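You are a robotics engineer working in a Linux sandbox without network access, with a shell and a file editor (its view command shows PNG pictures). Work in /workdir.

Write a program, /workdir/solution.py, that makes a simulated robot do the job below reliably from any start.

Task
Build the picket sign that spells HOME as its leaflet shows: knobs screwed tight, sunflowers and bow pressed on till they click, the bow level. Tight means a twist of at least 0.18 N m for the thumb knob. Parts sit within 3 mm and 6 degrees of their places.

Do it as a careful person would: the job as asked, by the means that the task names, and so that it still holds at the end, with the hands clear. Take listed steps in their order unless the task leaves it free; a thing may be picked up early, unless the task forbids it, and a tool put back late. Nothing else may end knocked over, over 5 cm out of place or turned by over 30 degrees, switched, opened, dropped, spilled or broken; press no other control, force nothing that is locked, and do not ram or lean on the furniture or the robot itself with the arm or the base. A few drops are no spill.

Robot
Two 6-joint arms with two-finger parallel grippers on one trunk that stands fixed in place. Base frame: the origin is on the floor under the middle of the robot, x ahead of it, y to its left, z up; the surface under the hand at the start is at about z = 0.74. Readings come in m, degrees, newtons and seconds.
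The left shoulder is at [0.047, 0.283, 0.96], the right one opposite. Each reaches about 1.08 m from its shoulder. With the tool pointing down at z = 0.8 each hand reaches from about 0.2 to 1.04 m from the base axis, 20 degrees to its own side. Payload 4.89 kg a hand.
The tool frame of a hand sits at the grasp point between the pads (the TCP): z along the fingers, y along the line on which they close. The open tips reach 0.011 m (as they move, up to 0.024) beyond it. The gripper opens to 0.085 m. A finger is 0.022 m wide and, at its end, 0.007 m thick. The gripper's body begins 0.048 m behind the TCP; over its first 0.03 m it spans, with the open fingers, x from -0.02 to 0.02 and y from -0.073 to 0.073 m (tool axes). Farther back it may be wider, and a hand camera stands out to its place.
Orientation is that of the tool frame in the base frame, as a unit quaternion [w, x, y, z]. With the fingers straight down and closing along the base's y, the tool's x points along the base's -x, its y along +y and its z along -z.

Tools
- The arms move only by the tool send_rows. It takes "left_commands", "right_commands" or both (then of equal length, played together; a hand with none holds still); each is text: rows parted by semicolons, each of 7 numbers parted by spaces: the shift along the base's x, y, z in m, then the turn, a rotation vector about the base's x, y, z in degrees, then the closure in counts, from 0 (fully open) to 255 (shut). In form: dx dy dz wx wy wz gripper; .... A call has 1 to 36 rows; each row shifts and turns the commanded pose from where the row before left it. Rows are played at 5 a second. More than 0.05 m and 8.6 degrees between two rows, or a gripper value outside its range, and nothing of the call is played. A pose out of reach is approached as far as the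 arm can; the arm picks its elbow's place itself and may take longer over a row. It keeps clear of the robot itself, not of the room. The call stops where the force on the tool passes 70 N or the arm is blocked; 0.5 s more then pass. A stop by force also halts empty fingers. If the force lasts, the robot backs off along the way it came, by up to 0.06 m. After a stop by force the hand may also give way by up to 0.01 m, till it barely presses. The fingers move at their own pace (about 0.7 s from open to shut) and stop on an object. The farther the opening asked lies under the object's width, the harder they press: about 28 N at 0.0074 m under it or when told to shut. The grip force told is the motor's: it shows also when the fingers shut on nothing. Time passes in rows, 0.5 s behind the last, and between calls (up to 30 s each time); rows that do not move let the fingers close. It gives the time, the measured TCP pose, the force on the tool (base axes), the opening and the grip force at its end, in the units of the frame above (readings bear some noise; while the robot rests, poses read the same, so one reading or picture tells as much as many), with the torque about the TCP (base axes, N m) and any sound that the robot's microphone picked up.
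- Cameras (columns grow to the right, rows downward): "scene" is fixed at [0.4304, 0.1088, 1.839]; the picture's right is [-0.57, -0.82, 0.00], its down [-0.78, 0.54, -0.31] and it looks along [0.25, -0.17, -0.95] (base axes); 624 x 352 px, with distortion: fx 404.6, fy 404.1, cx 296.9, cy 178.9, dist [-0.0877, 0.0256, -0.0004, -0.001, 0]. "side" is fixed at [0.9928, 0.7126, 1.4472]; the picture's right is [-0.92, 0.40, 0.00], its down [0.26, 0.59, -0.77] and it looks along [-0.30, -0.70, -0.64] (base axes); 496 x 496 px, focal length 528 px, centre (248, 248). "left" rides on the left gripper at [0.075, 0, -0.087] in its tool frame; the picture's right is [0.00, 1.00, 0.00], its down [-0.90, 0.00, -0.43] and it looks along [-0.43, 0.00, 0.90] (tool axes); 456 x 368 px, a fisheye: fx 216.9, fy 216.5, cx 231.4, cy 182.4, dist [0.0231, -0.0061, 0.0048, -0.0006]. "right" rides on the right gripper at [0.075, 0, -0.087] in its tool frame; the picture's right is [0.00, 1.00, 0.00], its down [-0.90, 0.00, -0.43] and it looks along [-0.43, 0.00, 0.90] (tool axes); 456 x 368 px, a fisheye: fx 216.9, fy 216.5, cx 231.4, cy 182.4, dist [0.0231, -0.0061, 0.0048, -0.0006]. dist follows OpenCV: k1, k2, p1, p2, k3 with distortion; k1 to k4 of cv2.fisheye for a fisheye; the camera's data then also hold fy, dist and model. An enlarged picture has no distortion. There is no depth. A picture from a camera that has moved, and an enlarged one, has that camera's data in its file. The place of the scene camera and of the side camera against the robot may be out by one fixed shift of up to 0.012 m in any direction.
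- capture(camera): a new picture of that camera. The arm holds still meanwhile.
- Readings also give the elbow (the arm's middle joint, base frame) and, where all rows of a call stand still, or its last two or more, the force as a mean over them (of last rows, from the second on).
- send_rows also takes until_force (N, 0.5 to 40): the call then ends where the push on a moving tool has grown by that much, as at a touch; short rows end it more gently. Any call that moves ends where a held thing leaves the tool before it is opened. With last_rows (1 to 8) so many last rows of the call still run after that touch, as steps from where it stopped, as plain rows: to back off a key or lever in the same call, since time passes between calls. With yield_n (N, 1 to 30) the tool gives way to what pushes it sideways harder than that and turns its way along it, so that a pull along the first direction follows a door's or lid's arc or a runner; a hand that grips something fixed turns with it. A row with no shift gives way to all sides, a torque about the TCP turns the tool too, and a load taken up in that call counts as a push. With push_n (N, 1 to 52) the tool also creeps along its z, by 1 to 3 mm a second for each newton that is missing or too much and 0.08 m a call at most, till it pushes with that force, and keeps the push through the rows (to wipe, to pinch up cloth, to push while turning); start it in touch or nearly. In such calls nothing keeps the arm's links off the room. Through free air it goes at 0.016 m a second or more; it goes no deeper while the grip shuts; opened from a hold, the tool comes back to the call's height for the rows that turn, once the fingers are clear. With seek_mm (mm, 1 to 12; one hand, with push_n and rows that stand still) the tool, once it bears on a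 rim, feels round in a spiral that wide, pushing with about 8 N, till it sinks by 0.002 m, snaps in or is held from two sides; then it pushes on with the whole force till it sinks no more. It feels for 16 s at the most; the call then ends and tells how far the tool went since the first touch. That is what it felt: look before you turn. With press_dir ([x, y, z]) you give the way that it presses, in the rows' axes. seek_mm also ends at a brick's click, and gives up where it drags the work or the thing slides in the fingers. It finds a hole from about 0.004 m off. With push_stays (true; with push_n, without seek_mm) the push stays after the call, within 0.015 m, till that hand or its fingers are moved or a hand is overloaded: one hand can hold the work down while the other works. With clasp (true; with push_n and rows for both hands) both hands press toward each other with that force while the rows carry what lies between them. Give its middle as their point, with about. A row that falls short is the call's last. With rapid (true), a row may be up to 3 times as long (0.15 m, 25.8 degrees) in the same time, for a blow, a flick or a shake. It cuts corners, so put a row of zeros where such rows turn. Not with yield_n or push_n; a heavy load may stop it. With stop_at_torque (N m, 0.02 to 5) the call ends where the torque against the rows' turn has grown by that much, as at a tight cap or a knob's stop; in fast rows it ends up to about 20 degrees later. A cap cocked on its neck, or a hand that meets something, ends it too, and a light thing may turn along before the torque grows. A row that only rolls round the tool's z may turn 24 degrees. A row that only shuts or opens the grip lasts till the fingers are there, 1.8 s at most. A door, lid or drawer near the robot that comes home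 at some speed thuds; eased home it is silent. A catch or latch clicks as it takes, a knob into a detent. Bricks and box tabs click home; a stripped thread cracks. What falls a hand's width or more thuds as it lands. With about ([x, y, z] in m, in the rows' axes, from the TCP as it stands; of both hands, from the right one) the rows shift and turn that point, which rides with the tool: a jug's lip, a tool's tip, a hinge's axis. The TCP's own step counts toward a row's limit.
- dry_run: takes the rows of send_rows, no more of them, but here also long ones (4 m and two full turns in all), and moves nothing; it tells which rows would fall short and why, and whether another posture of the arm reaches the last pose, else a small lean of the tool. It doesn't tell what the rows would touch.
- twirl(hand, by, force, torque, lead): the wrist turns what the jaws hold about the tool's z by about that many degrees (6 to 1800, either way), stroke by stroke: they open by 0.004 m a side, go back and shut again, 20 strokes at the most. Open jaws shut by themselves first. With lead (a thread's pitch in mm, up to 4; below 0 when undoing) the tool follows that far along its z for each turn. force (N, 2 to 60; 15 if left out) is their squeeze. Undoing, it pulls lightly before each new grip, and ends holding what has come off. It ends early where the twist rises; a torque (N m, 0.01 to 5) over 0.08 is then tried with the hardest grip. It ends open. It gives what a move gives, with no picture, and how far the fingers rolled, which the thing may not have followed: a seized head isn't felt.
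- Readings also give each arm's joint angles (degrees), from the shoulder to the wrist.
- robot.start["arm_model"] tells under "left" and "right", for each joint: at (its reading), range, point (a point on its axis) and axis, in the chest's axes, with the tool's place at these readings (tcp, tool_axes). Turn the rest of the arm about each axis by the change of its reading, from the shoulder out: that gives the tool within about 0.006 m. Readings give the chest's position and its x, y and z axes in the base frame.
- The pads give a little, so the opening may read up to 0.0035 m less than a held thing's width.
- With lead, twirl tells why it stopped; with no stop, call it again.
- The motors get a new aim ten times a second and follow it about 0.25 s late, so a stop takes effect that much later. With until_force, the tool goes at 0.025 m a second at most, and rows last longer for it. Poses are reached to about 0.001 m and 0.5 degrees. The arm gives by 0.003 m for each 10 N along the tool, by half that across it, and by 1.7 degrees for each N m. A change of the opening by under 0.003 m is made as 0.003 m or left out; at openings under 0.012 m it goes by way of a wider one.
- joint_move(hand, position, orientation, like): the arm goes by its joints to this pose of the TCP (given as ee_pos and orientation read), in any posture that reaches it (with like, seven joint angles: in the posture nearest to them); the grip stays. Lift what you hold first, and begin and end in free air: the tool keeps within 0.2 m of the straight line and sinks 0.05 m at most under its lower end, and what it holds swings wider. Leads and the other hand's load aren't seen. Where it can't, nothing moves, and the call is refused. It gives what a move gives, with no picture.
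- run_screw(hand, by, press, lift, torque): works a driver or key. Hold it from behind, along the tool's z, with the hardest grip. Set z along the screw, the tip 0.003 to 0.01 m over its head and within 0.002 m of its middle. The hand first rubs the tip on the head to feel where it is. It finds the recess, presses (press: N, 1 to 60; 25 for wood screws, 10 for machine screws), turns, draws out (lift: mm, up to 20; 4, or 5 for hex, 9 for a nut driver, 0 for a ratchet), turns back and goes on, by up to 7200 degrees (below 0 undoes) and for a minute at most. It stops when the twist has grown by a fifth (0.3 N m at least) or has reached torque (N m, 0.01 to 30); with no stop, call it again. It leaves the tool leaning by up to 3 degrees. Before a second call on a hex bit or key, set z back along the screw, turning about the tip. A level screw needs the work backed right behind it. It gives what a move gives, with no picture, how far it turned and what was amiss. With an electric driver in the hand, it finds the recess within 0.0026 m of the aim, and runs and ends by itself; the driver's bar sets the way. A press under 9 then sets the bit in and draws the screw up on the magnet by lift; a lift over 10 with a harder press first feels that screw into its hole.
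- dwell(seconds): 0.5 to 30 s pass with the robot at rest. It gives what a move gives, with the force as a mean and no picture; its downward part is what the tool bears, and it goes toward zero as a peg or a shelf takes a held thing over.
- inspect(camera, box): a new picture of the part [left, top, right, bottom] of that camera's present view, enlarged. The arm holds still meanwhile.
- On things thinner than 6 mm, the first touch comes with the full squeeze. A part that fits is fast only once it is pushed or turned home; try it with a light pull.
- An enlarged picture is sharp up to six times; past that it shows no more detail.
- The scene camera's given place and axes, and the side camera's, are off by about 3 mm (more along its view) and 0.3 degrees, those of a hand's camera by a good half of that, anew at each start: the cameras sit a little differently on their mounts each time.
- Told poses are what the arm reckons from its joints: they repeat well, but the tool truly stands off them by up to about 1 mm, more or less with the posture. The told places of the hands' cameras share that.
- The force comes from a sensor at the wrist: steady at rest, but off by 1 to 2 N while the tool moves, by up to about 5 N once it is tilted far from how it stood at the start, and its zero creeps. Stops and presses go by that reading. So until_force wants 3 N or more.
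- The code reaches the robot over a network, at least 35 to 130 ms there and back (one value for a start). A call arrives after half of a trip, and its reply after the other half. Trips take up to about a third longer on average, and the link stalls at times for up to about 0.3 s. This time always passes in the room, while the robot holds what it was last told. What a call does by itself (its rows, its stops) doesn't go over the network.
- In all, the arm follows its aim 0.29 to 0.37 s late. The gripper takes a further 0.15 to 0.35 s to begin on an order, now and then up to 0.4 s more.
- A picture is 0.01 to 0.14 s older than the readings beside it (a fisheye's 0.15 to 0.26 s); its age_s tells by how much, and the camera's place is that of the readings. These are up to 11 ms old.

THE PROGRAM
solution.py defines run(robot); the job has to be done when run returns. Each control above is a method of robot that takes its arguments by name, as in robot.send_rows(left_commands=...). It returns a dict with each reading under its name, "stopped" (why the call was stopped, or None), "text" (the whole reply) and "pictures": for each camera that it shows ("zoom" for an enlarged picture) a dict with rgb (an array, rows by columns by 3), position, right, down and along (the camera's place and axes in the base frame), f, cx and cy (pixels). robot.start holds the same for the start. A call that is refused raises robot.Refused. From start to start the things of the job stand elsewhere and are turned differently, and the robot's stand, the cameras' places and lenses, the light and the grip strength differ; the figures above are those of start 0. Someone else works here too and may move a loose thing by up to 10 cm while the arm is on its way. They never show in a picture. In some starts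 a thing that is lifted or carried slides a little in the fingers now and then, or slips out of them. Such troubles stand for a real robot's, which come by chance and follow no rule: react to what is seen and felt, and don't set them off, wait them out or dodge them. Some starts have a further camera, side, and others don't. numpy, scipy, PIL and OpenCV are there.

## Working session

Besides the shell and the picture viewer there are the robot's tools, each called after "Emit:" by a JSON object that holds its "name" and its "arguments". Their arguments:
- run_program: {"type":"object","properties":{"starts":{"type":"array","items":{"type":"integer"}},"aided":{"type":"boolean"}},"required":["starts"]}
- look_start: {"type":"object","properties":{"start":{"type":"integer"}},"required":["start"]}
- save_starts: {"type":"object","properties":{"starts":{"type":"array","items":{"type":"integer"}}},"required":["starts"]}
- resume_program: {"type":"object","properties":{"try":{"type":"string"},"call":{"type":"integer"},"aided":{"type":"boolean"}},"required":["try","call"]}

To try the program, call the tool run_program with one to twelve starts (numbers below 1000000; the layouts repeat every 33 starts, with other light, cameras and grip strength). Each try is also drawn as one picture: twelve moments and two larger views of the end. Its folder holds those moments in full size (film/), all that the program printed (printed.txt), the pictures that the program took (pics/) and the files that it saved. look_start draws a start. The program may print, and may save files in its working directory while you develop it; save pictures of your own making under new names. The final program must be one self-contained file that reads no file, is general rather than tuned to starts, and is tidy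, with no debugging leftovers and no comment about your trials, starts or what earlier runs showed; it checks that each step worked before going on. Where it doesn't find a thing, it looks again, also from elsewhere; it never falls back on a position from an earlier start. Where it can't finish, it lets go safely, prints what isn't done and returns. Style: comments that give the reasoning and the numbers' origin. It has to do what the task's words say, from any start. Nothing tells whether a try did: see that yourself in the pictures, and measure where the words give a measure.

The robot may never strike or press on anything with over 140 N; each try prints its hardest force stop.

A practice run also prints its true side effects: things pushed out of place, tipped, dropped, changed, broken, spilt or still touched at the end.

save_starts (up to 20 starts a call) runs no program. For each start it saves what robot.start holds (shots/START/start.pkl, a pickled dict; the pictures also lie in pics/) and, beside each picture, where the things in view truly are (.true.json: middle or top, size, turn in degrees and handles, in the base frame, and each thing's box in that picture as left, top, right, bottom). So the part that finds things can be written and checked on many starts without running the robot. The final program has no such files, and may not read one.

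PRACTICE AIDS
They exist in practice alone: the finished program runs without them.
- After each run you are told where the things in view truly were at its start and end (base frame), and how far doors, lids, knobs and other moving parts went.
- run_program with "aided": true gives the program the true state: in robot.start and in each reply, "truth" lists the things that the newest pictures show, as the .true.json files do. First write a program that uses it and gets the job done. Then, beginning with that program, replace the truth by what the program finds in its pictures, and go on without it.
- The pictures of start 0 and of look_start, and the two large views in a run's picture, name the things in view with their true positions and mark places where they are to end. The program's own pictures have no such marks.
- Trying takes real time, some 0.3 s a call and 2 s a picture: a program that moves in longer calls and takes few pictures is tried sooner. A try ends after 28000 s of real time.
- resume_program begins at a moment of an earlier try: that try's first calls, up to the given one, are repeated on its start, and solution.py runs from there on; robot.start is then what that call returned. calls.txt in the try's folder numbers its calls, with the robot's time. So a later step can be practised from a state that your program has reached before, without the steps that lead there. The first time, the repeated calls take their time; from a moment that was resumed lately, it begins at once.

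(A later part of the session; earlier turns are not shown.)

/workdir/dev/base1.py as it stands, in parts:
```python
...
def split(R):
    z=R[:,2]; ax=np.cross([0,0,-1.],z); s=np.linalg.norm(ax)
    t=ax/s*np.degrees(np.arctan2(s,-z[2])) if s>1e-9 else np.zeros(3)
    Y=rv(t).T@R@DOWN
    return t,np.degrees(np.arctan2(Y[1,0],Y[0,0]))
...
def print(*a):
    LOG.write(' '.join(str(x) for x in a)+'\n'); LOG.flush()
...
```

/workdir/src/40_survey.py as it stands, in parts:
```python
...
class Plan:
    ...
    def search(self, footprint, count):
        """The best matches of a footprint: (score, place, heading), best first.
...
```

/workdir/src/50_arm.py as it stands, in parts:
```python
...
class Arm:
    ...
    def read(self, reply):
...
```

View /workdir/dev/t.png

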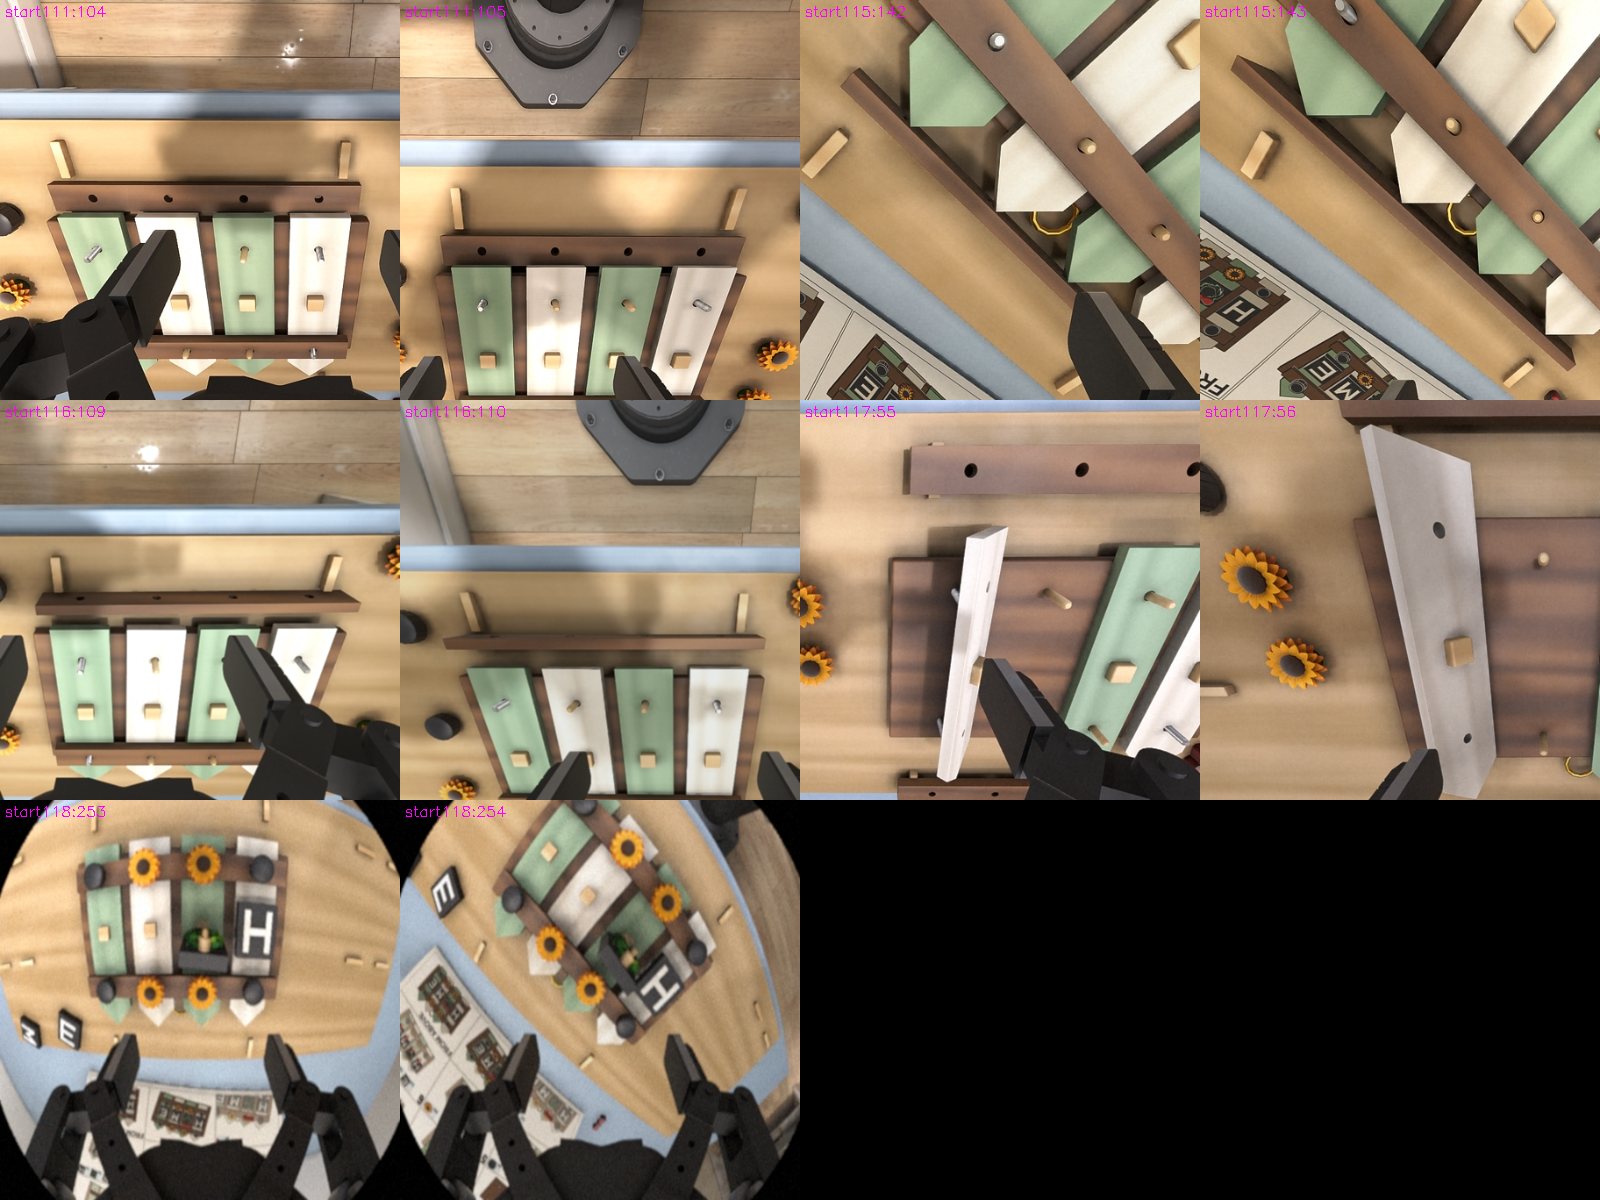

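```bash
cd /workdir && cat > dev/slips.py <<'EOF'
import glob,re,numpy as np,collections
rows=[]
for f in sorted(glob.glob('/workdir/runs/0[23]*/log.txt')):
    L=open(f).read().split('\n'); step=None; test=False; last=goal=None
    for i,l in enumerate(L):
        num=lambda s:np.array([float(x) for x in re.search(r'\[([^\]]*)\]',s).group(1).split()])
        if l.startswith('STEP'): step=re.match(r'STEP \d+ (.*?) \(',l).group(1)
        if 'TEST DROP' in l: test=True
        if l.startswith('  located'): last=num(l)
        if l.startswith('  plan'): goal=num(l[l.index('goal'):])
        if 'DROPPED' in l:
            p=num(l); nxt=next((x for x in L[i:] if x.startswith('  located') or 'MISS' in x),'')
            t=re.search(r'tilt ([\d.]+)',nxt)
            rows.append((f.split('/')[-2],step,test,np.linalg.norm((p-last)[:2]),np.linalg.norm((p-goal)[:2]),p[2],t and float(t.group(1)),'NOT' in nxt or 'MISS' in nxt)); test=False
kind=lambda s:'picket' if 'picket' in s else 'plaque' if s in('H','M','E','wreath') else s
c=collections.Counter((kind(r[1]),'test' if r[2] else 'early' if r[3]<10 else 'late') for r in rows); print(sorted(c.items()))
for r in rows:
    if not r[2] and r[3]>=10: print('%s %-12s from %4.0f to %4.0f z %.0f tilt %s %s'%(r[0],r[1],r[3],r[4],r[5],r[6],'MISS' if r[7] else ''))
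print(len(glob.glob('/workdir/runs/0[23]*/log.txt')))
EOF
python3 dev/slips.py; sed -n 1,175p src/40_survey.py
```

```text
[(('bow', 'late'), 1), (('bow', 'test'), 2), (('knob', 'late'), 2), (('knob', 'test'), 10), (('picket', 'early'), 9), (('picket', 'late'), 14), (('picket', 'test'), 23), (('plaque', 'late'), 12), (('plaque', 'test'), 32), (('rail', 'early'), 3), (('rail', 'late'), 2), (('rail', 'test'), 22), (('sunflower', 'late'), 3), (('sunflower', 'test'), 14)]
020_start13 sunflower    from  240 to   98 z 832 tilt 166.8 
020_start13 E            from  259 to   67 z 829 tilt 0.3 
024_start34 white picket from  137 to  134 z 827 tilt 1.1 
024_start34 wreath       from  266 to  114 z 827 tilt 0.1 
024_start37 green picket from   82 to  190 z 822 tilt 0.1 
024_start37 white picket from  123 to  135 z 829 tilt 22.8 
024_start41 E            from   72 to  154 z 830 tilt 0.2 
025_start40 white picket from  222 to   69 z 833 tilt 14.2 
025_start40 wreath       from   99 to  278 z 828 tilt 0.1 
025_start42 green picket from   96 to  176 z 824 tilt 3.5 
025_start47 white picket from  272 to    1 z 770 tilt 0.1 
025_start49 rail         from   79 to    1 z 801 tilt 0.2 
025_start50 sunflower    from  116 to  203 z 833 tilt 54.0 
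025_start67 green picket from  153 to    0 z 818 tilt 3.1 
025_start67 E            from  158 to  181 z 829 tilt 0.1 
026_start67 white picket from  184 to  120 z 829 tilt 1.3 
026_start67 M            from  174 to  146 z 830 tilt 0.1 
026_start71 green picket from  119 to  214 z 829 tilt 11.9 
026_start72 E            from   42 to  332 z 836 tilt 11.4 
026_start78 E            from  282 to    7 z 779 tilt 0.2 
027_start105 wreath       from  409 to    1 z 791 tilt None MISS
027_start79 white picket from   82 to  189 z 822 tilt 0.1 
027_start79 knob         from   75 to    0 z 834 tilt 0.0 
027_start82 white picket from   97 to  203 z 821 tilt 6.8 
027_start82 E            from  186 to   25 z 829 tilt 22.8 
028_start105 sunflower    from   84 to   96 z 830 tilt 0.0 
028_start106 wreath       from  300 to   75 z 828 tilt 18.8 
028_start106 bow          from  251 to    2 z 789 tilt None 
028_start110 green picket from  148 to  124 z 814 tilt 24.3 
028_start110 white picket from  187 to   85 z 814 tilt 21.2 
034_start114 knob         from  133 to    0 z 835 tilt 106.9 MISS
034_start116 white picket from  103 to   91 z 827 tilt 4.9 
034_start116 rail         from   38 to   40 z 834 tilt 0.1 
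034_start118 wreath       from   42 to   40 z 824 tilt None MISS
73


# ---------------------------------------------------------------- finding things by colour

TABLE_Z = 0.74  # the told height of the surface
BOARD_Z = TABLE_Z + 0.009  # the kit lies on a 9 mm board
FACE_Z = BOARD_Z + 0.014  # the back's face; most parts have their top within 3 mm of this height


def chroma(rgb):
    """Logarithms of red and of blue over green; the 6 keeps noise in the dark from having a hue."""
    logs = np.log(rgb + 6)
    return logs[..., 0] - logs[..., 1], logs[..., 2] - logs[..., 1]


def board_tint(view):
    """The board's chroma in a camera; all colours are judged against it, which undoes the cast.

    It is the tan that lies right below the camera: farther out the floor has nearly the same.
    """
    steps = np.linspace(-0.15, 0.15, 60)
    pixels = view.project(grid(view.eye[0] + steps, view.eye[1] + 2 * steps, BOARD_Z))
    rgb = view.colours(pixels, 1)[view.inside(pixels)]
    red, blue = chroma(rgb)
    tan = (red > 0.05) & (red < 0.35) & (blue < -0.15) & (blue > -0.55) & (rgb[:, 1] > 70)
    lean = red + 0.57 * blue  # higher on the darker wood of the back and the rails
    tan &= lean < np.percentile(lean[tan], 20) + 0.05
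    return np.median(red[tan]), np.median(blue[tan])


def paint(view, tint, dimmest):
    """Per pixel: red, blue and brightness against the board's; and the board's brightness."""
    rgb = cv2.GaussianBlur(view.rgb, (0, 0), 0.8)
    red, blue = chroma(rgb)
    red, blue, light = red - tint[0], blue - tint[1], rgb.mean(2)
    glaring = rgb.min(2) > 232  # clipped to a hueless white, which only paint and paper reach
    red[glaring], blue[glaring] = -0.15, 0.22
    board = (np.hypot(red, blue) < 0.07) & (light > 50)
    table = (np.hypot(red + 0.27, blue - 0.36) < 0.09) & (light > 60)
    levels = np.r_[light[board], light[table] / 1.2]
    level = max(dimmest, np.median(levels) if len(levels) > 500 else 140)
    return np.dstack([red, blue, light / level]), level


def colour_classes(colour):
    """Masks by colour. Against the board (0, 0, 1) the table is about (-0.27, 0.36, 1.2), paper and
    white paint (-0.15, 0.2, 1.5), green paint (-0.29, 0.1, 1.1), the back and rails (0.1, 0.06,
    0.7), black parts (-0.16, 0.3, 0.2 to 0.8 with their sheen) and petals (0.2, -0.7, 0.9)."""
    red, blue, light = np.moveaxis(colour, -1, 0)
    bluish = (blue - red > 0.535) & (blue > 0.25)
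    greenish = (red < -0.17) & (blue + 1.3 * red <= -0.08) & ((blue > -0.03) | (red < -0.26))
    grey = (blue > 0.1) & (red < -0.05) & ~bluish & ~greenish
    return {
        'table': bluish & (light > 0.5),
        'board': (np.hypot(red, blue) < 0.09) & (light > 0.6),
        'white': grey & (light > 0.95),
        'paper': grey & (light > 0.95) & (blue - red < 0.48),
        'green': greenish & (light > 0.5),
        'leaf': greenish & (blue < 0.1) & (red < -0.33),
        'brown': (red + 0.57 * blue > 0.06) & (red > 0.025) & (blue < 0.2) & (light < 1.25),
        'black': (grey & (light < 0.85)) | ((light < 0.5) & (blue > 0.08) & (red < 0.05)),
        'yellow': (blue < -0.2) & (red > -0.2),  # in sunlight the petals' red clips
        'red': (red > 0.12) & (blue > 0.12) & (red + blue > 0.36),
    }


class Plan:
    """A top view of a patch of the table, pieced together from pictures and sorted by colour.

    With a room, sight lines that meet the leaflet or pass the table's edge are left out.
    """

    def __init__(self, views, low, high, cell, height=FACE_Z, room=None):
        self.low, self.cell, self.height = np.asarray(low, float), cell, height
        xs, ys = (np.arange(a, b, cell) for a, b in zip(low, high))
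        points = grid(xs, ys, height)
        self.colour = colour = np.zeros(points.shape, np.float32)
        best = np.full(points.shape[:2], 0.45)  # cosine of the flattest sight line still used
        for view in views:
            pixels = view.project(points)
            rays = view.eye - points
            steep = rays[..., 2] / np.linalg.norm(rays, axis=2)
            ground = points - rays * (height - TABLE_Z) / rays[..., 2:]
            coarse = ground[::3, ::3]
            hiding = view.gripper + view.load + (room.leaflet if room else [])
            hidden = view.blocked(coarse.reshape(-1, 3), hiding, 1, 3 * MM)
            hidden = np.kron(hidden.reshape(coarse.shape[:2]), np.ones((3, 3), bool))
            use = view.inside(pixels) & ~hidden[:len(xs), :len(ys)] & (steep > best)
            if room:
                use &= within(room.table, ground, 0.003)
            if view.fisheye is not None:  # the lens's rim is dark
                use &= np.linalg.norm(pixels - view.centre, axis=2) < 0.97 * view.focal[0]
            colour[use] = cv2.remap(view.paint, pixels.astype(np.float32), None,
                                    cv2.INTER_LINEAR)[use]
            best[use] = steep[use]
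        self.seen = best > 0.45
        self.masks = {name: mask & self.seen for name, mask in colour_classes(colour).items()}
        self.open = self.seen.copy()

    def cells(self, points):
        """OpenCV drawing coordinates of world points."""
        cells = (np.asarray(points)[:, :2] - self.low) / self.cell
        return np.round(cells[:, ::-1]).astype(np.int32)

    def world(self, cells):
        return np.asarray(cells, float).reshape(-1, 2)[:, ::-1] * self.cell + self.low

    def area(self, points, grow=0.0):
        """The mask of the points' convex hull, grown (or shrunk) by so many metres."""
        mask = np.zeros(self.seen.shape, np.uint8)
        hull = cv2.convexHull(self.cells(points))
        cv2.fillConvexPoly(mask, hull, 1)
        cv2.polylines(mask, [hull], True, int(grow >= 0), max(1, int(2 * abs(grow) / self.cell)))
        return mask > 0

    def explain(self, parts, eye):
        """Take known parts' own colours out of the masks, so that what lies on them still shows.
        Later parts cover earlier ones."""
        covered = np.zeros(self.seen.shape, bool)
        for part in parts[::-1]:
            rays = part.corners - eye
            corners = eye + rays * (self.height - eye[2]) / rays[:, 2:]
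            for name in FOOTPRINTS[part.kind][0]:
                self.masks[name] &= covered | ~self.area(corners, 0.003)
            covered |= self.area(corners, -0.005)

    def patches(self, mask, least, thinnest):
        """Outlines of a mask's patches of at least that area, largest first, less thin threads."""
        brush = np.ones((int(thinnest / self.cell) | 1,) * 2)
        mask = cv2.morphologyEx(mask.astype(np.uint8), cv2.MORPH_OPEN, brush)
        loops = cv2.findContours(mask, cv2.RETR_EXTERNAL, cv2.CHAIN_APPROX_SIMPLE)[0]
        return [self.world(loop) for loop in sorted(loops, key=cv2.contourArea, reverse=True)
                if cv2.contourArea(loop) * self.cell ** 2 > least]

    def stencil(self, corners, turn, half):
        """An outline (mm), turned and filled, in a square of 2 half + 1 cells."""
        body = np.zeros((2 * half + 1,) * 2, np.uint8)
        spots = (outline(corners, 0) @ rot_z(turn).T)[:, 1::-1] / self.cell + half
        return cv2.fillPoly(body, [np.round(spots * 8).astype(np.int32)], 1, shift=3)

    def match_at(self, score, turn):
        row, column = np.unravel_index(score.argmax(), score.shape)
        place = np.r_[self.world([column, row])[0], self.height]
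        return score[row, column], place, np.broadcast_to(turn, score.shape)[row, column]

    def faces(self):
        """Matches of the plaques' faces: (score, place, heading, name).

        The score is the correlation of a letter with the brightness, or of the garland with the
        lack of red. A level plaque reaches over 0.8, the sign's own pattern 0.6.
        """
        light, leafy = np.minimum(self.colour[..., 2], 1.2), -self.colour[..., 0]
        faces = [(letter, corners, light) for letter, corners in LETTERS.items()]
        half, matches = round(0.024 / self.cell), []
        for (name, corners, image), turn in itertools.product(
                faces + [('wreath', GARLAND_FACE, leafy)], range(0, 360, 10)):
            body = self.stencil(corners, turn, half).astype(np.float32)
            score = np.pad(cv2.matchTemplate(image, body, cv2.TM_CCOEFF_NORMED), half) * self.open
            if score.max() > 0.68:
                matches.append(self.match_at(score, turn) + (name,))
        return matches

    def search(self, footprint, count):
        """The best matches of a footprint: (score, place, heading), best first.

        The score is how much of the footprint has its colours, less how much of a 7 mm band round
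        it has them too. Each match is struck out, so nothing is found twice.
        """
        colours, outlines, turns, least = footprint
        mask = (np.any([self.masks[name] for name in colours], 0) & self.open).astype(np.float32)
        shape = outline(outlines[0], 0)
        half = int((np.linalg.norm(shape, axis=1).max() + 0.012) / self.cell)
        score, turn_of = np.zeros(mask.shape), np.zeros(mask.shape)
        for corners, turn in itertools.product(outlines, turns):
            body = self.stencil(corners, turn, half)
```

```bash
cd /workdir && awk '/^STEP/{buf=""} {buf=buf"\n"$0} END{print buf}' runs/034_start114/log.txt | grep -v "shows\|stock\|flat \|refit\|^  File\|~~\|^    self\|^    job\|^    raise" | cut -c1-175 | head -24; grep -B3 -A12 "^STEP 8" runs/034_start114/log.txt | cut -c1-150 | head -50;  sed -n 175,215p src/40_survey.py
```

```text
STEP 9 knob (-62.0, -99.0, 18.0) t 1206.3
    refind [(0.9, [-6.0, 0.0], 0.0, 'knob')]
      poses ['0.84@0', '0.61@177', '0.81@4', '0.61@177', '0.81@3', '0.61@177', '0.60@177']
  located knob [ 577.2 -204.   749.4] tilt 0.1 head 8.49 share 0.79 views 150 
  plan direct right (0, 27.2, 0, 0, [0.0, 0.0, 0.0]) pitch 0 open 43 cost 0.0 goal [ 674.4 -112.2  781. ] tilt 0.0 head 0.17
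    gripped 0.0269 hold [-0.2  0.4 28.1] tilt 179.9 head -179.13
    in hand 155 shift [ 0.18 -0.07 -0.09] turn [ 0.01 -0.05  0.11] share 0.91 w 0.0269
    DROPPED at [ 674.  -112.5  834.9] tilt 0.5 head -0.06 1235.6
    refind [(0.47, [105.0, 36.0], 0.0, 'knob')]
      poses ['0.17@0', '0.30@75', '0.09@103', '0.27@75', '0.08@99', '0.24@76', '-0.08@169']
      poses ['0.27@0', '0.26@23', '0.03@96', '0.00@97', '0.31@107', '0.28@75', '0.07@160']
  located knob [733.8 -81.5 821.5] tilt 106.9 head -0.85 share 0.31 views 156 NOT THERE
  MISS 1
    refind [(0.34, [41.0, 80.0], 0.0, 'knob')]
      poses ['0.26@0', '0.32@113', '0.25@72', '0.29@65', '-0.13@87', '-0.01@126', '0.06@158']
      poses ['0.29@0', '0.29@57', '0.35@63', '0.05@128', '0.37@24', '0.17@162', '-0.00@169']
  located knob [743.9 -27.3 811.8] tilt 23.6 head -15.36 share 0.37 views 159 NOT THERE
  MISS 2
    refind [(0.45, [38.0, -6.0], 0.0, 'knob')]
    refind [(0.41, [-75.0, -70.0], 0.0, 'knob')]
      poses ['0.22@0', '-0.06@103', '0.02@149', '-0.10@100', '0.05@124', '0.23@58', '0.01@170']
      poses ['0.27@0', '0.33@53', '0.32@24', '0.33@53', '0.33@53', '0.02@122', '0.07@171']
  located knob [697.9  12.2 786.4] tilt 53.4 head -10.42 share 0.33 views 181 NOT THERE
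    sign [135] [-1.41  0.9  -0.02] turn -0.14 share 0.64 553
    check 136 [0.28 0.08] turn 1.36 shares [0.65 0.46 0.44]
checkpoint 08 call 498
STEP 8 knob (62.0, -99.0, 18.0) t 989.5
    refind [(0.92, [-1.0, 0.0], 0.0, 'knob')]
      poses ['0.82@0', '0.78@4', '0.78@4', '0.59@176', '0.78@4', '0.59@177', '0.58@177']
      shows 139 covered 0.99 share 0.75
      shows 140 covered 0.99 share 0.96
  located knob [ 649.  -216.9  748.9] tilt 0.1 head -6.26 share 0.77 views 138 
  plan direct right (0, 27.2, 0, 0, [0.0, 0.0, 0.0]) pitch 0 open 43 cost 0.0 goal [ 797.7 -112.7  781. ] tilt 0.0 head 0.04
      shows 141 covered 0.99 share 0.80
    refit [ 649.1 -216.9  749.1] tilt 0.1 head -0.79
      shows 142 covered 0.98 share 0.73
    refit [ 649.  -216.9  749.2] tilt 0.1 head -1.64
    gripped 0.0269 hold [-0.2 -0.1 27.3] tilt 179.9 head -179.27
    in hand 143 shift [-0.29 -0.06 -0.02] turn [-0.   -0.01  0.09] share 0.59 w 0.0269
            body = self.stencil(corners, turn, half)
            distance = cv2.distanceTransform(1 - body, cv2.DIST_L2, 3) * self.cell
            band = (distance > 0.002) & (distance < 0.009)
            response = cv2.filter2D(mask, -1, body / body.sum() - band / band.sum(),
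                                    borderType=cv2.BORDER_CONSTANT)
            turn_of[response > score] = turn
            score = np.maximum(score, response)
        matches = []
        while len(matches) < count and score.max() > least:
            matches.append(self.match_at(score, turn_of))
            _, place, turn = matches[-1]
            taken = carry(frame(place, rot_z(turn)), shape)
            self.open &= ~self.area(taken, 0.004)
            score[self.area(taken, 0.4 * np.ptp(shape, axis=0)[:2].min())] = 0
        return matches


def disc(radius):
    return ring(radius, 0)[:, :2] / MM


# kind: colour classes, footprints in mm, turns to try and the least score. A sunflower on its side
# shows little more than its green stalk; it scores over 0.5, the brass hanger under 0.4.
FOOTPRINTS = {
    'back': (['brown'], [oblong(-85, 85, -145, 145)], range(-90, 90, 5), 0.45),
    'rail': (['brown'], [RAIL_OUTLINE], range(-90, 90, 4), 0.45),
    'white picket': (['white'], [PICKET_OUTLINE], range(0, 360, 5), 0.5),
    'green picket': (['green', 'leaf'], [PICKET_OUTLINE], range(0, 360, 5), 0.5),
    'plaque': (['black', 'leaf', 'white', 'green'], [PLATE_OUTLINE], range(0, 180, 10), 0.5),
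    'sunflower': (['yellow', 'leaf'], [disc(17), disc(9)], [0], 0.4),
    'bow': (['red'], [oblong(-7, 7, -23, 23)], range(0, 180, 10), 0.22),
    'knob': (['black'], [disc(14)], [0], 0.28),
}
SIGN_COLOURS = ['brown', 'white', 'green', 'black', 'leaf', 'yellow', 'red']
# The large kinds are searched first, since their holes and shadows could pass for small parts.
KIT = {'back': 1, 'rail': 2, 'white picket': 2, 'green picket': 2, 'plaque': 4, 'sunflower': 4,
       'bow': 1, 'knob': 4}
TOPS = {'back': 0, 'rail': 6, 'white picket': 6, 'green picket': 6, 'plaque': 14, 'sunflower': 14,
        'bow': 14, 'knob': 14}  # how far (mm) a kind's origin usually lies under the plan
REACHED = (0.2, -0.95), (1.35, 0.95)  # corners of the region that the two hands can look at
```

```bash
cd /workdir && sed -n 42,225p src/30_fit.py; cat dev/vis.py | head -60; grep -n "def over_ground" -A14 src/40_survey.py;  grep -n "def heights_near" -A10 src/40_survey.py
```

```text
        return self.camera[:3, 3]

    def local(self, points):
        return (np.asarray(points, float) - self.eye) @ self.camera[:3, :3]

    def project(self, points):
        local = self.local(points)
        if self.fisheye is None:
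            return self.centre + self.focal * local[..., :2] / np.maximum(local[..., 2:], 1e-3)
        off = np.linalg.norm(local[..., :2], axis=-1, keepdims=True) + 1e-12
        theta = np.arctan2(off, local[..., 2:])
        bent = theta * (1 + sum(k * theta ** (2 * i + 2) for i, k in enumerate(self.fisheye)))
        return self.centre + self.focal * local[..., :2] * bent / off

    def inside(self, pixels, border=2):
        size = np.array(self.rgb.shape[1::-1])
        return np.all((pixels > border) & (pixels < size - 1 - border), axis=-1)

    def colours(self, pixels, blur=0.7):
        """Colours at a 2-D array of pixel positions."""
        blur = max(0.7, round(blur * 2) / 2)
        if blur not in self.blurred:
            self.blurred[blur] = cv2.GaussianBlur(self.rgb, (0, 0), blur)
        return cv2.remap(self.blurred[blur], pixels.astype(np.float32), None, cv2.INTER_LINEAR,
                         borderMode=cv2.BORDER_REPLICATE)

    def blocked(self, points, bodies, reach=0.995, margin=MM):
        """Which sight lines to the points meet one of the (solid, pose) bodies."""
        hit = np.zeros(len(points), bool)
        rays = points - self.eye
        rays /= np.linalg.norm(rays, axis=1, keepdims=True)
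        for solid, pose in bodies:
            near = np.linalg.norm(np.cross(rays, carry(pose, solid.middle) - self.eye), axis=1)
            test = (near < solid.radius + 2 * abs(margin)) & ~hit
            if test.any():
                back = inverse(pose)
                hit[test] = solid.crossed(carry(back, self.eye), carry(back, points[test]),
                                          reach, margin)
        return hit


def along_loop(view, world, spacing):
    """Evenly spread points on a closed loop, with the loop's outward normals in the picture."""
    pixels = view.project(world)
    sides = np.roll(pixels, -1, 0) - pixels
    lengths = np.linalg.norm(sides, axis=1) + 1e-9
    ends = np.cumsum(lengths)
    count = int(np.clip(ends[-1] / spacing, 12, 160))
    at = (np.arange(count) + 0.5) * ends[-1] / count
    side = np.searchsorted(ends, at)
    share = (1 - (ends[side] - at) / lengths[side])[:, None]
    points = world[side] * (1 - share) + np.roll(world, -1, 0)[side] * share
    sense = np.sign(np.sum(pixels[:, 0] * sides[:, 1] - pixels[:, 1] * sides[:, 0]))
    return points, sense * sides[side][:, ::-1] * [1, -1] / lengths[side, None]


def contour(view, layer, pose, others):
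    """Visible points of a layer's outline, with their normals."""
    points, normals = [], []
    for shape in layer.shapes:
        if isinstance(shape, Solid):
            world = carry(pose, shape.corners)
            hull = cv2.convexHull(view.project(world).astype(np.float32), returnPoints=False)
            on, normal = along_loop(view, world[hull[:, 0]], 4)
            siblings = [(other, pose) for other in layer.shapes if other is not shape]
            free = ~view.blocked(on, siblings, 9, 0.2 * MM)
        else:
            on, normal = along_loop(view, carry(pose, shape), 4)
            free = np.full(len(on), (view.eye - on[0]) @ pose[:3, 2] > 0)
        points.append(on[free])
        normals.append(normal[free])
    points, normals = np.vstack(points), np.vstack(normals)
    seen = view.inside(view.project(points), 4) & (view.local(points)[:, 2] > 0.02)
    seen &= ~view.blocked(points, view.gripper, 9 if layer.shade is None else 0.995)
    seen &= ~view.blocked(points, others)
    seen &= ~view.blocked(points, [(solid, pose) for solid in layer.hidden_by], 0.995, 0)
    return points[seen], normals[seen]


def belonging(colours, inner, outer):
    """For each colour, the chance that it is the part's and not the surroundings', judged by
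    histograms of the colours just inside and just outside the present outline."""
    cells = np.minimum(np.sqrt(np.maximum(colours, 0)) * 1.5, 23).astype(int) @ [576, 24, 1]
    counts = []
    for chosen in (cells[:, inner], cells[:, outer]):
        count = np.bincount(chosen.ravel(), minlength=24 ** 3).reshape(24, 24, 24) / chosen.size
        counts.append(gaussian_filter(count, 0.6).ravel()[cells] + 1e-6)
    return counts[0] / (counts[0] + counts[1])


def find_edges(view, layer, points, normals, reach):
    """Search along each normal, up to reach metres, for the layer's edge.

    Returns the edges' offsets in metres and a weight that is 0 where there is no edge.
    """
    scale = view.focal[0] / view.local(points)[:, 2]
    step = max(1.0, float(np.median(scale)) * reach / 10)
    span = int(np.ceil(max(2.0, np.median(scale) * reach / step)))
    offsets = np.arange(-span - 5, span + 6)
    pixels = view.project(points)[:, None] + normals[:, None] * (offsets * step)[:, None]
    colours = view.colours(pixels, 0.6 * step)
    change = (colours[:, 2:] - colours[:, :-2]) / 2
    floor = 25 + (colours[:, 2:] + colours[:, :-2]).mean(2) / 2
    if layer.shade is None:
        strength = np.linalg.norm(change, axis=2) / np.sqrt(floor * 150)
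        own = belonging(colours, offsets < -0.3 * span - 1, offsets > 0.3 * span + 1)
        sums = np.cumsum(own, 1) / 4
        drop = 2 * sums[:, 4:-5] - sums[:, :-9] - sums[:, 9:] - own[:, 5:-4] / 4 + own[:, 9:] / 4
        fitting = np.clip(drop[:, :2 * span + 1], 0.03, 1)
    else:
        strength = np.maximum(0, -change @ layer.shade) / np.sqrt(floor * 150)
        fitting = 1.0
    before, here, after = (strength[:, 3 + i:4 + i + 2 * span] for i in range(3))
    nearness = np.exp(-0.5 * (offsets[5:-5] / span) ** 2)
    merit = np.sqrt(np.minimum(here, 0.25)) * fitting * nearness
    merit *= (here >= before) & (here > after) & (here > 0.012)
    rows, best = np.arange(len(points)), merit.argmax(1)
    low, top, high = before[rows, best], here[rows, best], after[rows, best]
    between = 0.5 * (high - low) / np.maximum(2 * top - low - high, 1e-6)
    found = (best - span + np.clip(between, -0.5, 0.5)) * step / scale
    return found, np.minimum(merit[rows, best] / nearness[best] / 0.2, 1) * (merit[rows, best] > 0)


def edge_equations(view, model, pose, reach, others):
    """Per outline point: its place, the direction in which a shift of it is seen, the shift
    that would bring it on the edge, and that edge's weight."""
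    found = [(np.zeros((0, 3)), np.zeros((0, 3)), np.zeros(0), np.zeros(0))]
    for layer in model.layers:
        if not layer.reach[0] <= reach <= layer.reach[1]:
            continue
        points, normals = contour(view, layer, pose, others)
        if len(points) < 4:
            continue
        offsets, weights = find_edges(view, layer, points, normals, reach)
        local = view.local(points)
        slant = -(normals * local[:, :2]).sum(1) / local[:, 2]
        directions = np.c_[normals, slant] @ view.camera[:3, :3].T
        found.append((points, directions, offsets, weights * layer.weight))
    return [np.concatenate(column) for column in zip(*found)]


def robust(offsets, weights, reach):
    """Cauchy weights over the variance of one edge point (0.4 mm, as neighbours err alike)."""
    return weights / (1 + (offsets / (0.25 * reach)) ** 2) / max(0.4 * MM, 0.25 * reach) ** 2


class Fit:
    """A fitted pose; share is the part of the visible outline that lies on an edge."""

    def __init__(self, pose, share, count):
        self.pose, self.share, self.count = pose, share, count


def fit_pose(model, pose, views, reaches, spread, others=(), axes=None, riders=()):
    """Move a model till its outlines lie on the pictures' edges.

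    reaches are the search widths of the rounds, in mm. spread says how far the pose may be
    expected to lie from this first guess: mm along, then degrees about, the given axes (the
    guess's own by default). others are bodies that may hide it; riders are further (model, pose,
    others) that move along with it.
    """
    anchor, members = pose, [(model, pose, others), *riders]
    axes = np.kron(np.eye(2), anchor[:3, :3] if axes is None else axes)
    sigma = np.r_[np.array(spread[:3]) * MM, np.radians(spread[3:])]
    prior = axes @ np.diag(sigma ** -2) @ axes.T
    for reach in np.array(reaches) * MM:
        motion = pose @ inverse(anchor)
        parts = [edge_equations(view, shape, motion @ start, reach, hiding)
                 for view in views for shape, start, hiding in members]
        points, directions, offsets, weights = (np.concatenate(c) for c in zip(*parts))
        if len(points) < 8:  # a close-up may show only the details of a later round
            fit = Fit(pose, 0.0, 0)
            continue
        rows = np.c_[directions, np.cross(points - pose[:3, 3], directions)]
        away = np.r_[pose[:3, 3] - anchor[:3, 3],
                     np.radians(rotvec(pose[:3, :3] @ anchor[:3, :3].T))]
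        step = np.zeros(6)
        for width in (2, 1, 1, 1):
            weighted = rows.T * robust(offsets - rows @ step, weights, reach * width)
            step = np.linalg.solve(weighted @ rows + prior, weighted @ offsets - prior @ away)
        pose = frame(pose[:3, 3] + step[:3], rot(np.degrees(step[3:])) @ pose[:3, :3])
        close = np.exp(-0.5 * ((offsets - rows @ step) / (0.45 * reach)) ** 2)
        fit = Fit(pose, float(np.mean(close * np.minimum(2 * weights, 1))), len(points))
    return fit
import glob,json,sys,time
exec(''.join(open(f).read() for f in sorted(glob.glob('/workdir/src/[1-4]*.py'))))
np.set_printoptions(precision=3,suppress=True,linewidth=200)
sys.path.insert(0,'/workdir/dev'); sys.path.insert(0,'/workdir')
from util import load
from mont import mont
import pickle
def mount_of(start,side):
    c=start['pictures'][side]; m=start['arm_model'][side]
    T=frame(start[side+'_ee_pos'],Rotation.from_matrix(np.array(m['tool_axes']).T).as_matrix())
    A=Rotation.from_matrix(np.array([c['right'],c['down'],c['along']]).T).as_matrix()
    return inverse(T)@frame(c['position'],A)
def draw(view,model,pose,others=(),s=2,reach=1.0,grip=False):
    im=cv2.resize(view.rgb.astype(np.uint8)[:,:,::-1],None,fx=s,fy=s,interpolation=cv2.INTER_CUBIC).copy()
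    for L in model.layers:
        p,n=contour(view,L,pose,others)
        if len(p)<4: continue
        o,w=find_edges(view,L,p,n,reach*MM)
        for u,oo,ww in zip(view.project(p),o,w):
            cv2.circle(im,tuple(np.round(((u+.5)*s-.5)*16).astype(int).tolist()),12,(0,255,0) if ww>.3 and abs(oo)<.4*MM*reach else (0,0,255),-1,cv2.LINE_AA,4)
    if grip:
        for so,T in view.gripper:
            w=carry(T,so.corners)
            if (view.local(w)[:,2]>0.005).all(): cv2.polylines(im,[cv2.convexHull(((view.project(w)+.5)*s).astype(np.int32))],True,(255,255,0),1)
    return im
def rect(view,pose,z,hx,hy,res=0.1,grid=5):
    xs=np.arange(hx,-hx,-res); ys=np.arange(hy,-hy,-res)
    P=np.stack(np.broadcast_arrays(xs[:,None],ys[None,:],z),-1)*MM
    im=view.colours(view.project(carry(pose,P))).astype(np.uint8)[:,:,::-1].copy()
    if grid:
        for x in range(-200,201,grid):
            for y in range(-200,201,grid):
                cv2.circle(im,(int(round((hy-y)/res)),int(round((hx-x)/res))),2 if x==0 or y==0 else 1,(255,0,255),-1)
    return im
def show(T): return '%s tilt %.2f head %.2f'%((T[:3,3]*1000).round(2),tilt(T),heading(T))
def lv(run,n):
    d=pickle.load(open(glob.glob('/workdir/runs/%s/v%03d.pkl'%(run,n))[0],'rb'))
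    d['shot']['rgb']=cv2.imdecode(np.frombuffer(d['jpg'],np.uint8),1)
    v=View(d['shot'],d['tool'],d['mount'],d['opening']); v.side=d['side']; v.number=n; v.time=d['time']
    dim=0
    if v.fisheye is None:
        for m in range(n-1,-1,-1):
            if (run,m) not in _WH:
                e=pickle.load(open('/workdir/runs/%s/v%03d.pkl'%(run,m),'rb')); _WH[run,m]=(e['side'],_lv0(run,m).level if e['shot'].get('model')=='fisheye' or e['shot'].get('dist') is not None and len(e['shot']['dist'])==4 else None)
            if _WH[run,m][0]==v.side and _WH[run,m][1]: dim=0.75*_WH[run,m][1]; break
    if d['tint'] is not None: v.paint,v.level=paint(v,d['tint'],dim)
    return v
_WH={}; _lv0=lv
def truth(start):
    for cam in ('scene','side'):
        f='/workdir/shots/%d/pics/000_%s.true.json'%(start%33,cam)
        try: yield from json.load(open(f))['things']; return
        except FileNotFoundError: pass
COL={'table':(200,130,60),'board':(110,170,210),'white':(255,255,255),'green':(120,220,120),'leaf':(0,120,0),'brown':(30,50,110),'black':(30,30,30),'yellow':(0,220,255),'red':(0,0,255)}
def planpic(plan):
    im=np.full(plan.seen.shape+(3,),(128,0,128),np.uint8); im[plan.seen]=(128,128,128)
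    for k,c in COL.items(): im[plan.masks[k]]=c
    return im
271:    def over_ground(self, points):
272-        """The least distance of the points from the table and the board; below 0 inside them."""
273-        return min(points[:, 2].min() - TABLE_Z, self.slab.gap(points).min())
274-
275-    def heights_near(self, point):
276-        """What a small thing at this place may stand on: table, board or, at its rim, either."""
277-        return [height for height, there in ((TABLE_Z, not within(self.board, point, 0.012)),
278-                                             (BOARD_Z, within(self.board, point, -0.008))) if there]
279-
280-    def bound(self, sense):
281-        """How far an arm's links may go to one side: to the table's edge, unless floor shows
282-        beyond it, as a wall may stand right there."""
283-        if self.table is None:
284-            return 0.0
285-        edge = (self.blue[:, 1] * sense).max() - 0.003
275:    def heights_near(self, point):
276-        """What a small thing at this place may stand on: table, board or, at its rim, either."""
277-        return [height for height, there in ((TABLE_Z, not within(self.board, point, 0.012)),
278-                                             (BOARD_Z, within(self.board, point, -0.008))) if there]
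279-
280-    def bound(self, sense):
281-        """How far an arm's links may go to one side: to the table's edge, unless floor shows
282-        beyond it, as a wall may stand right there."""
283-        if self.table is None:
284-            return 0.0
285-        edge = (self.blue[:, 1] * sense).max() - 0.003
```

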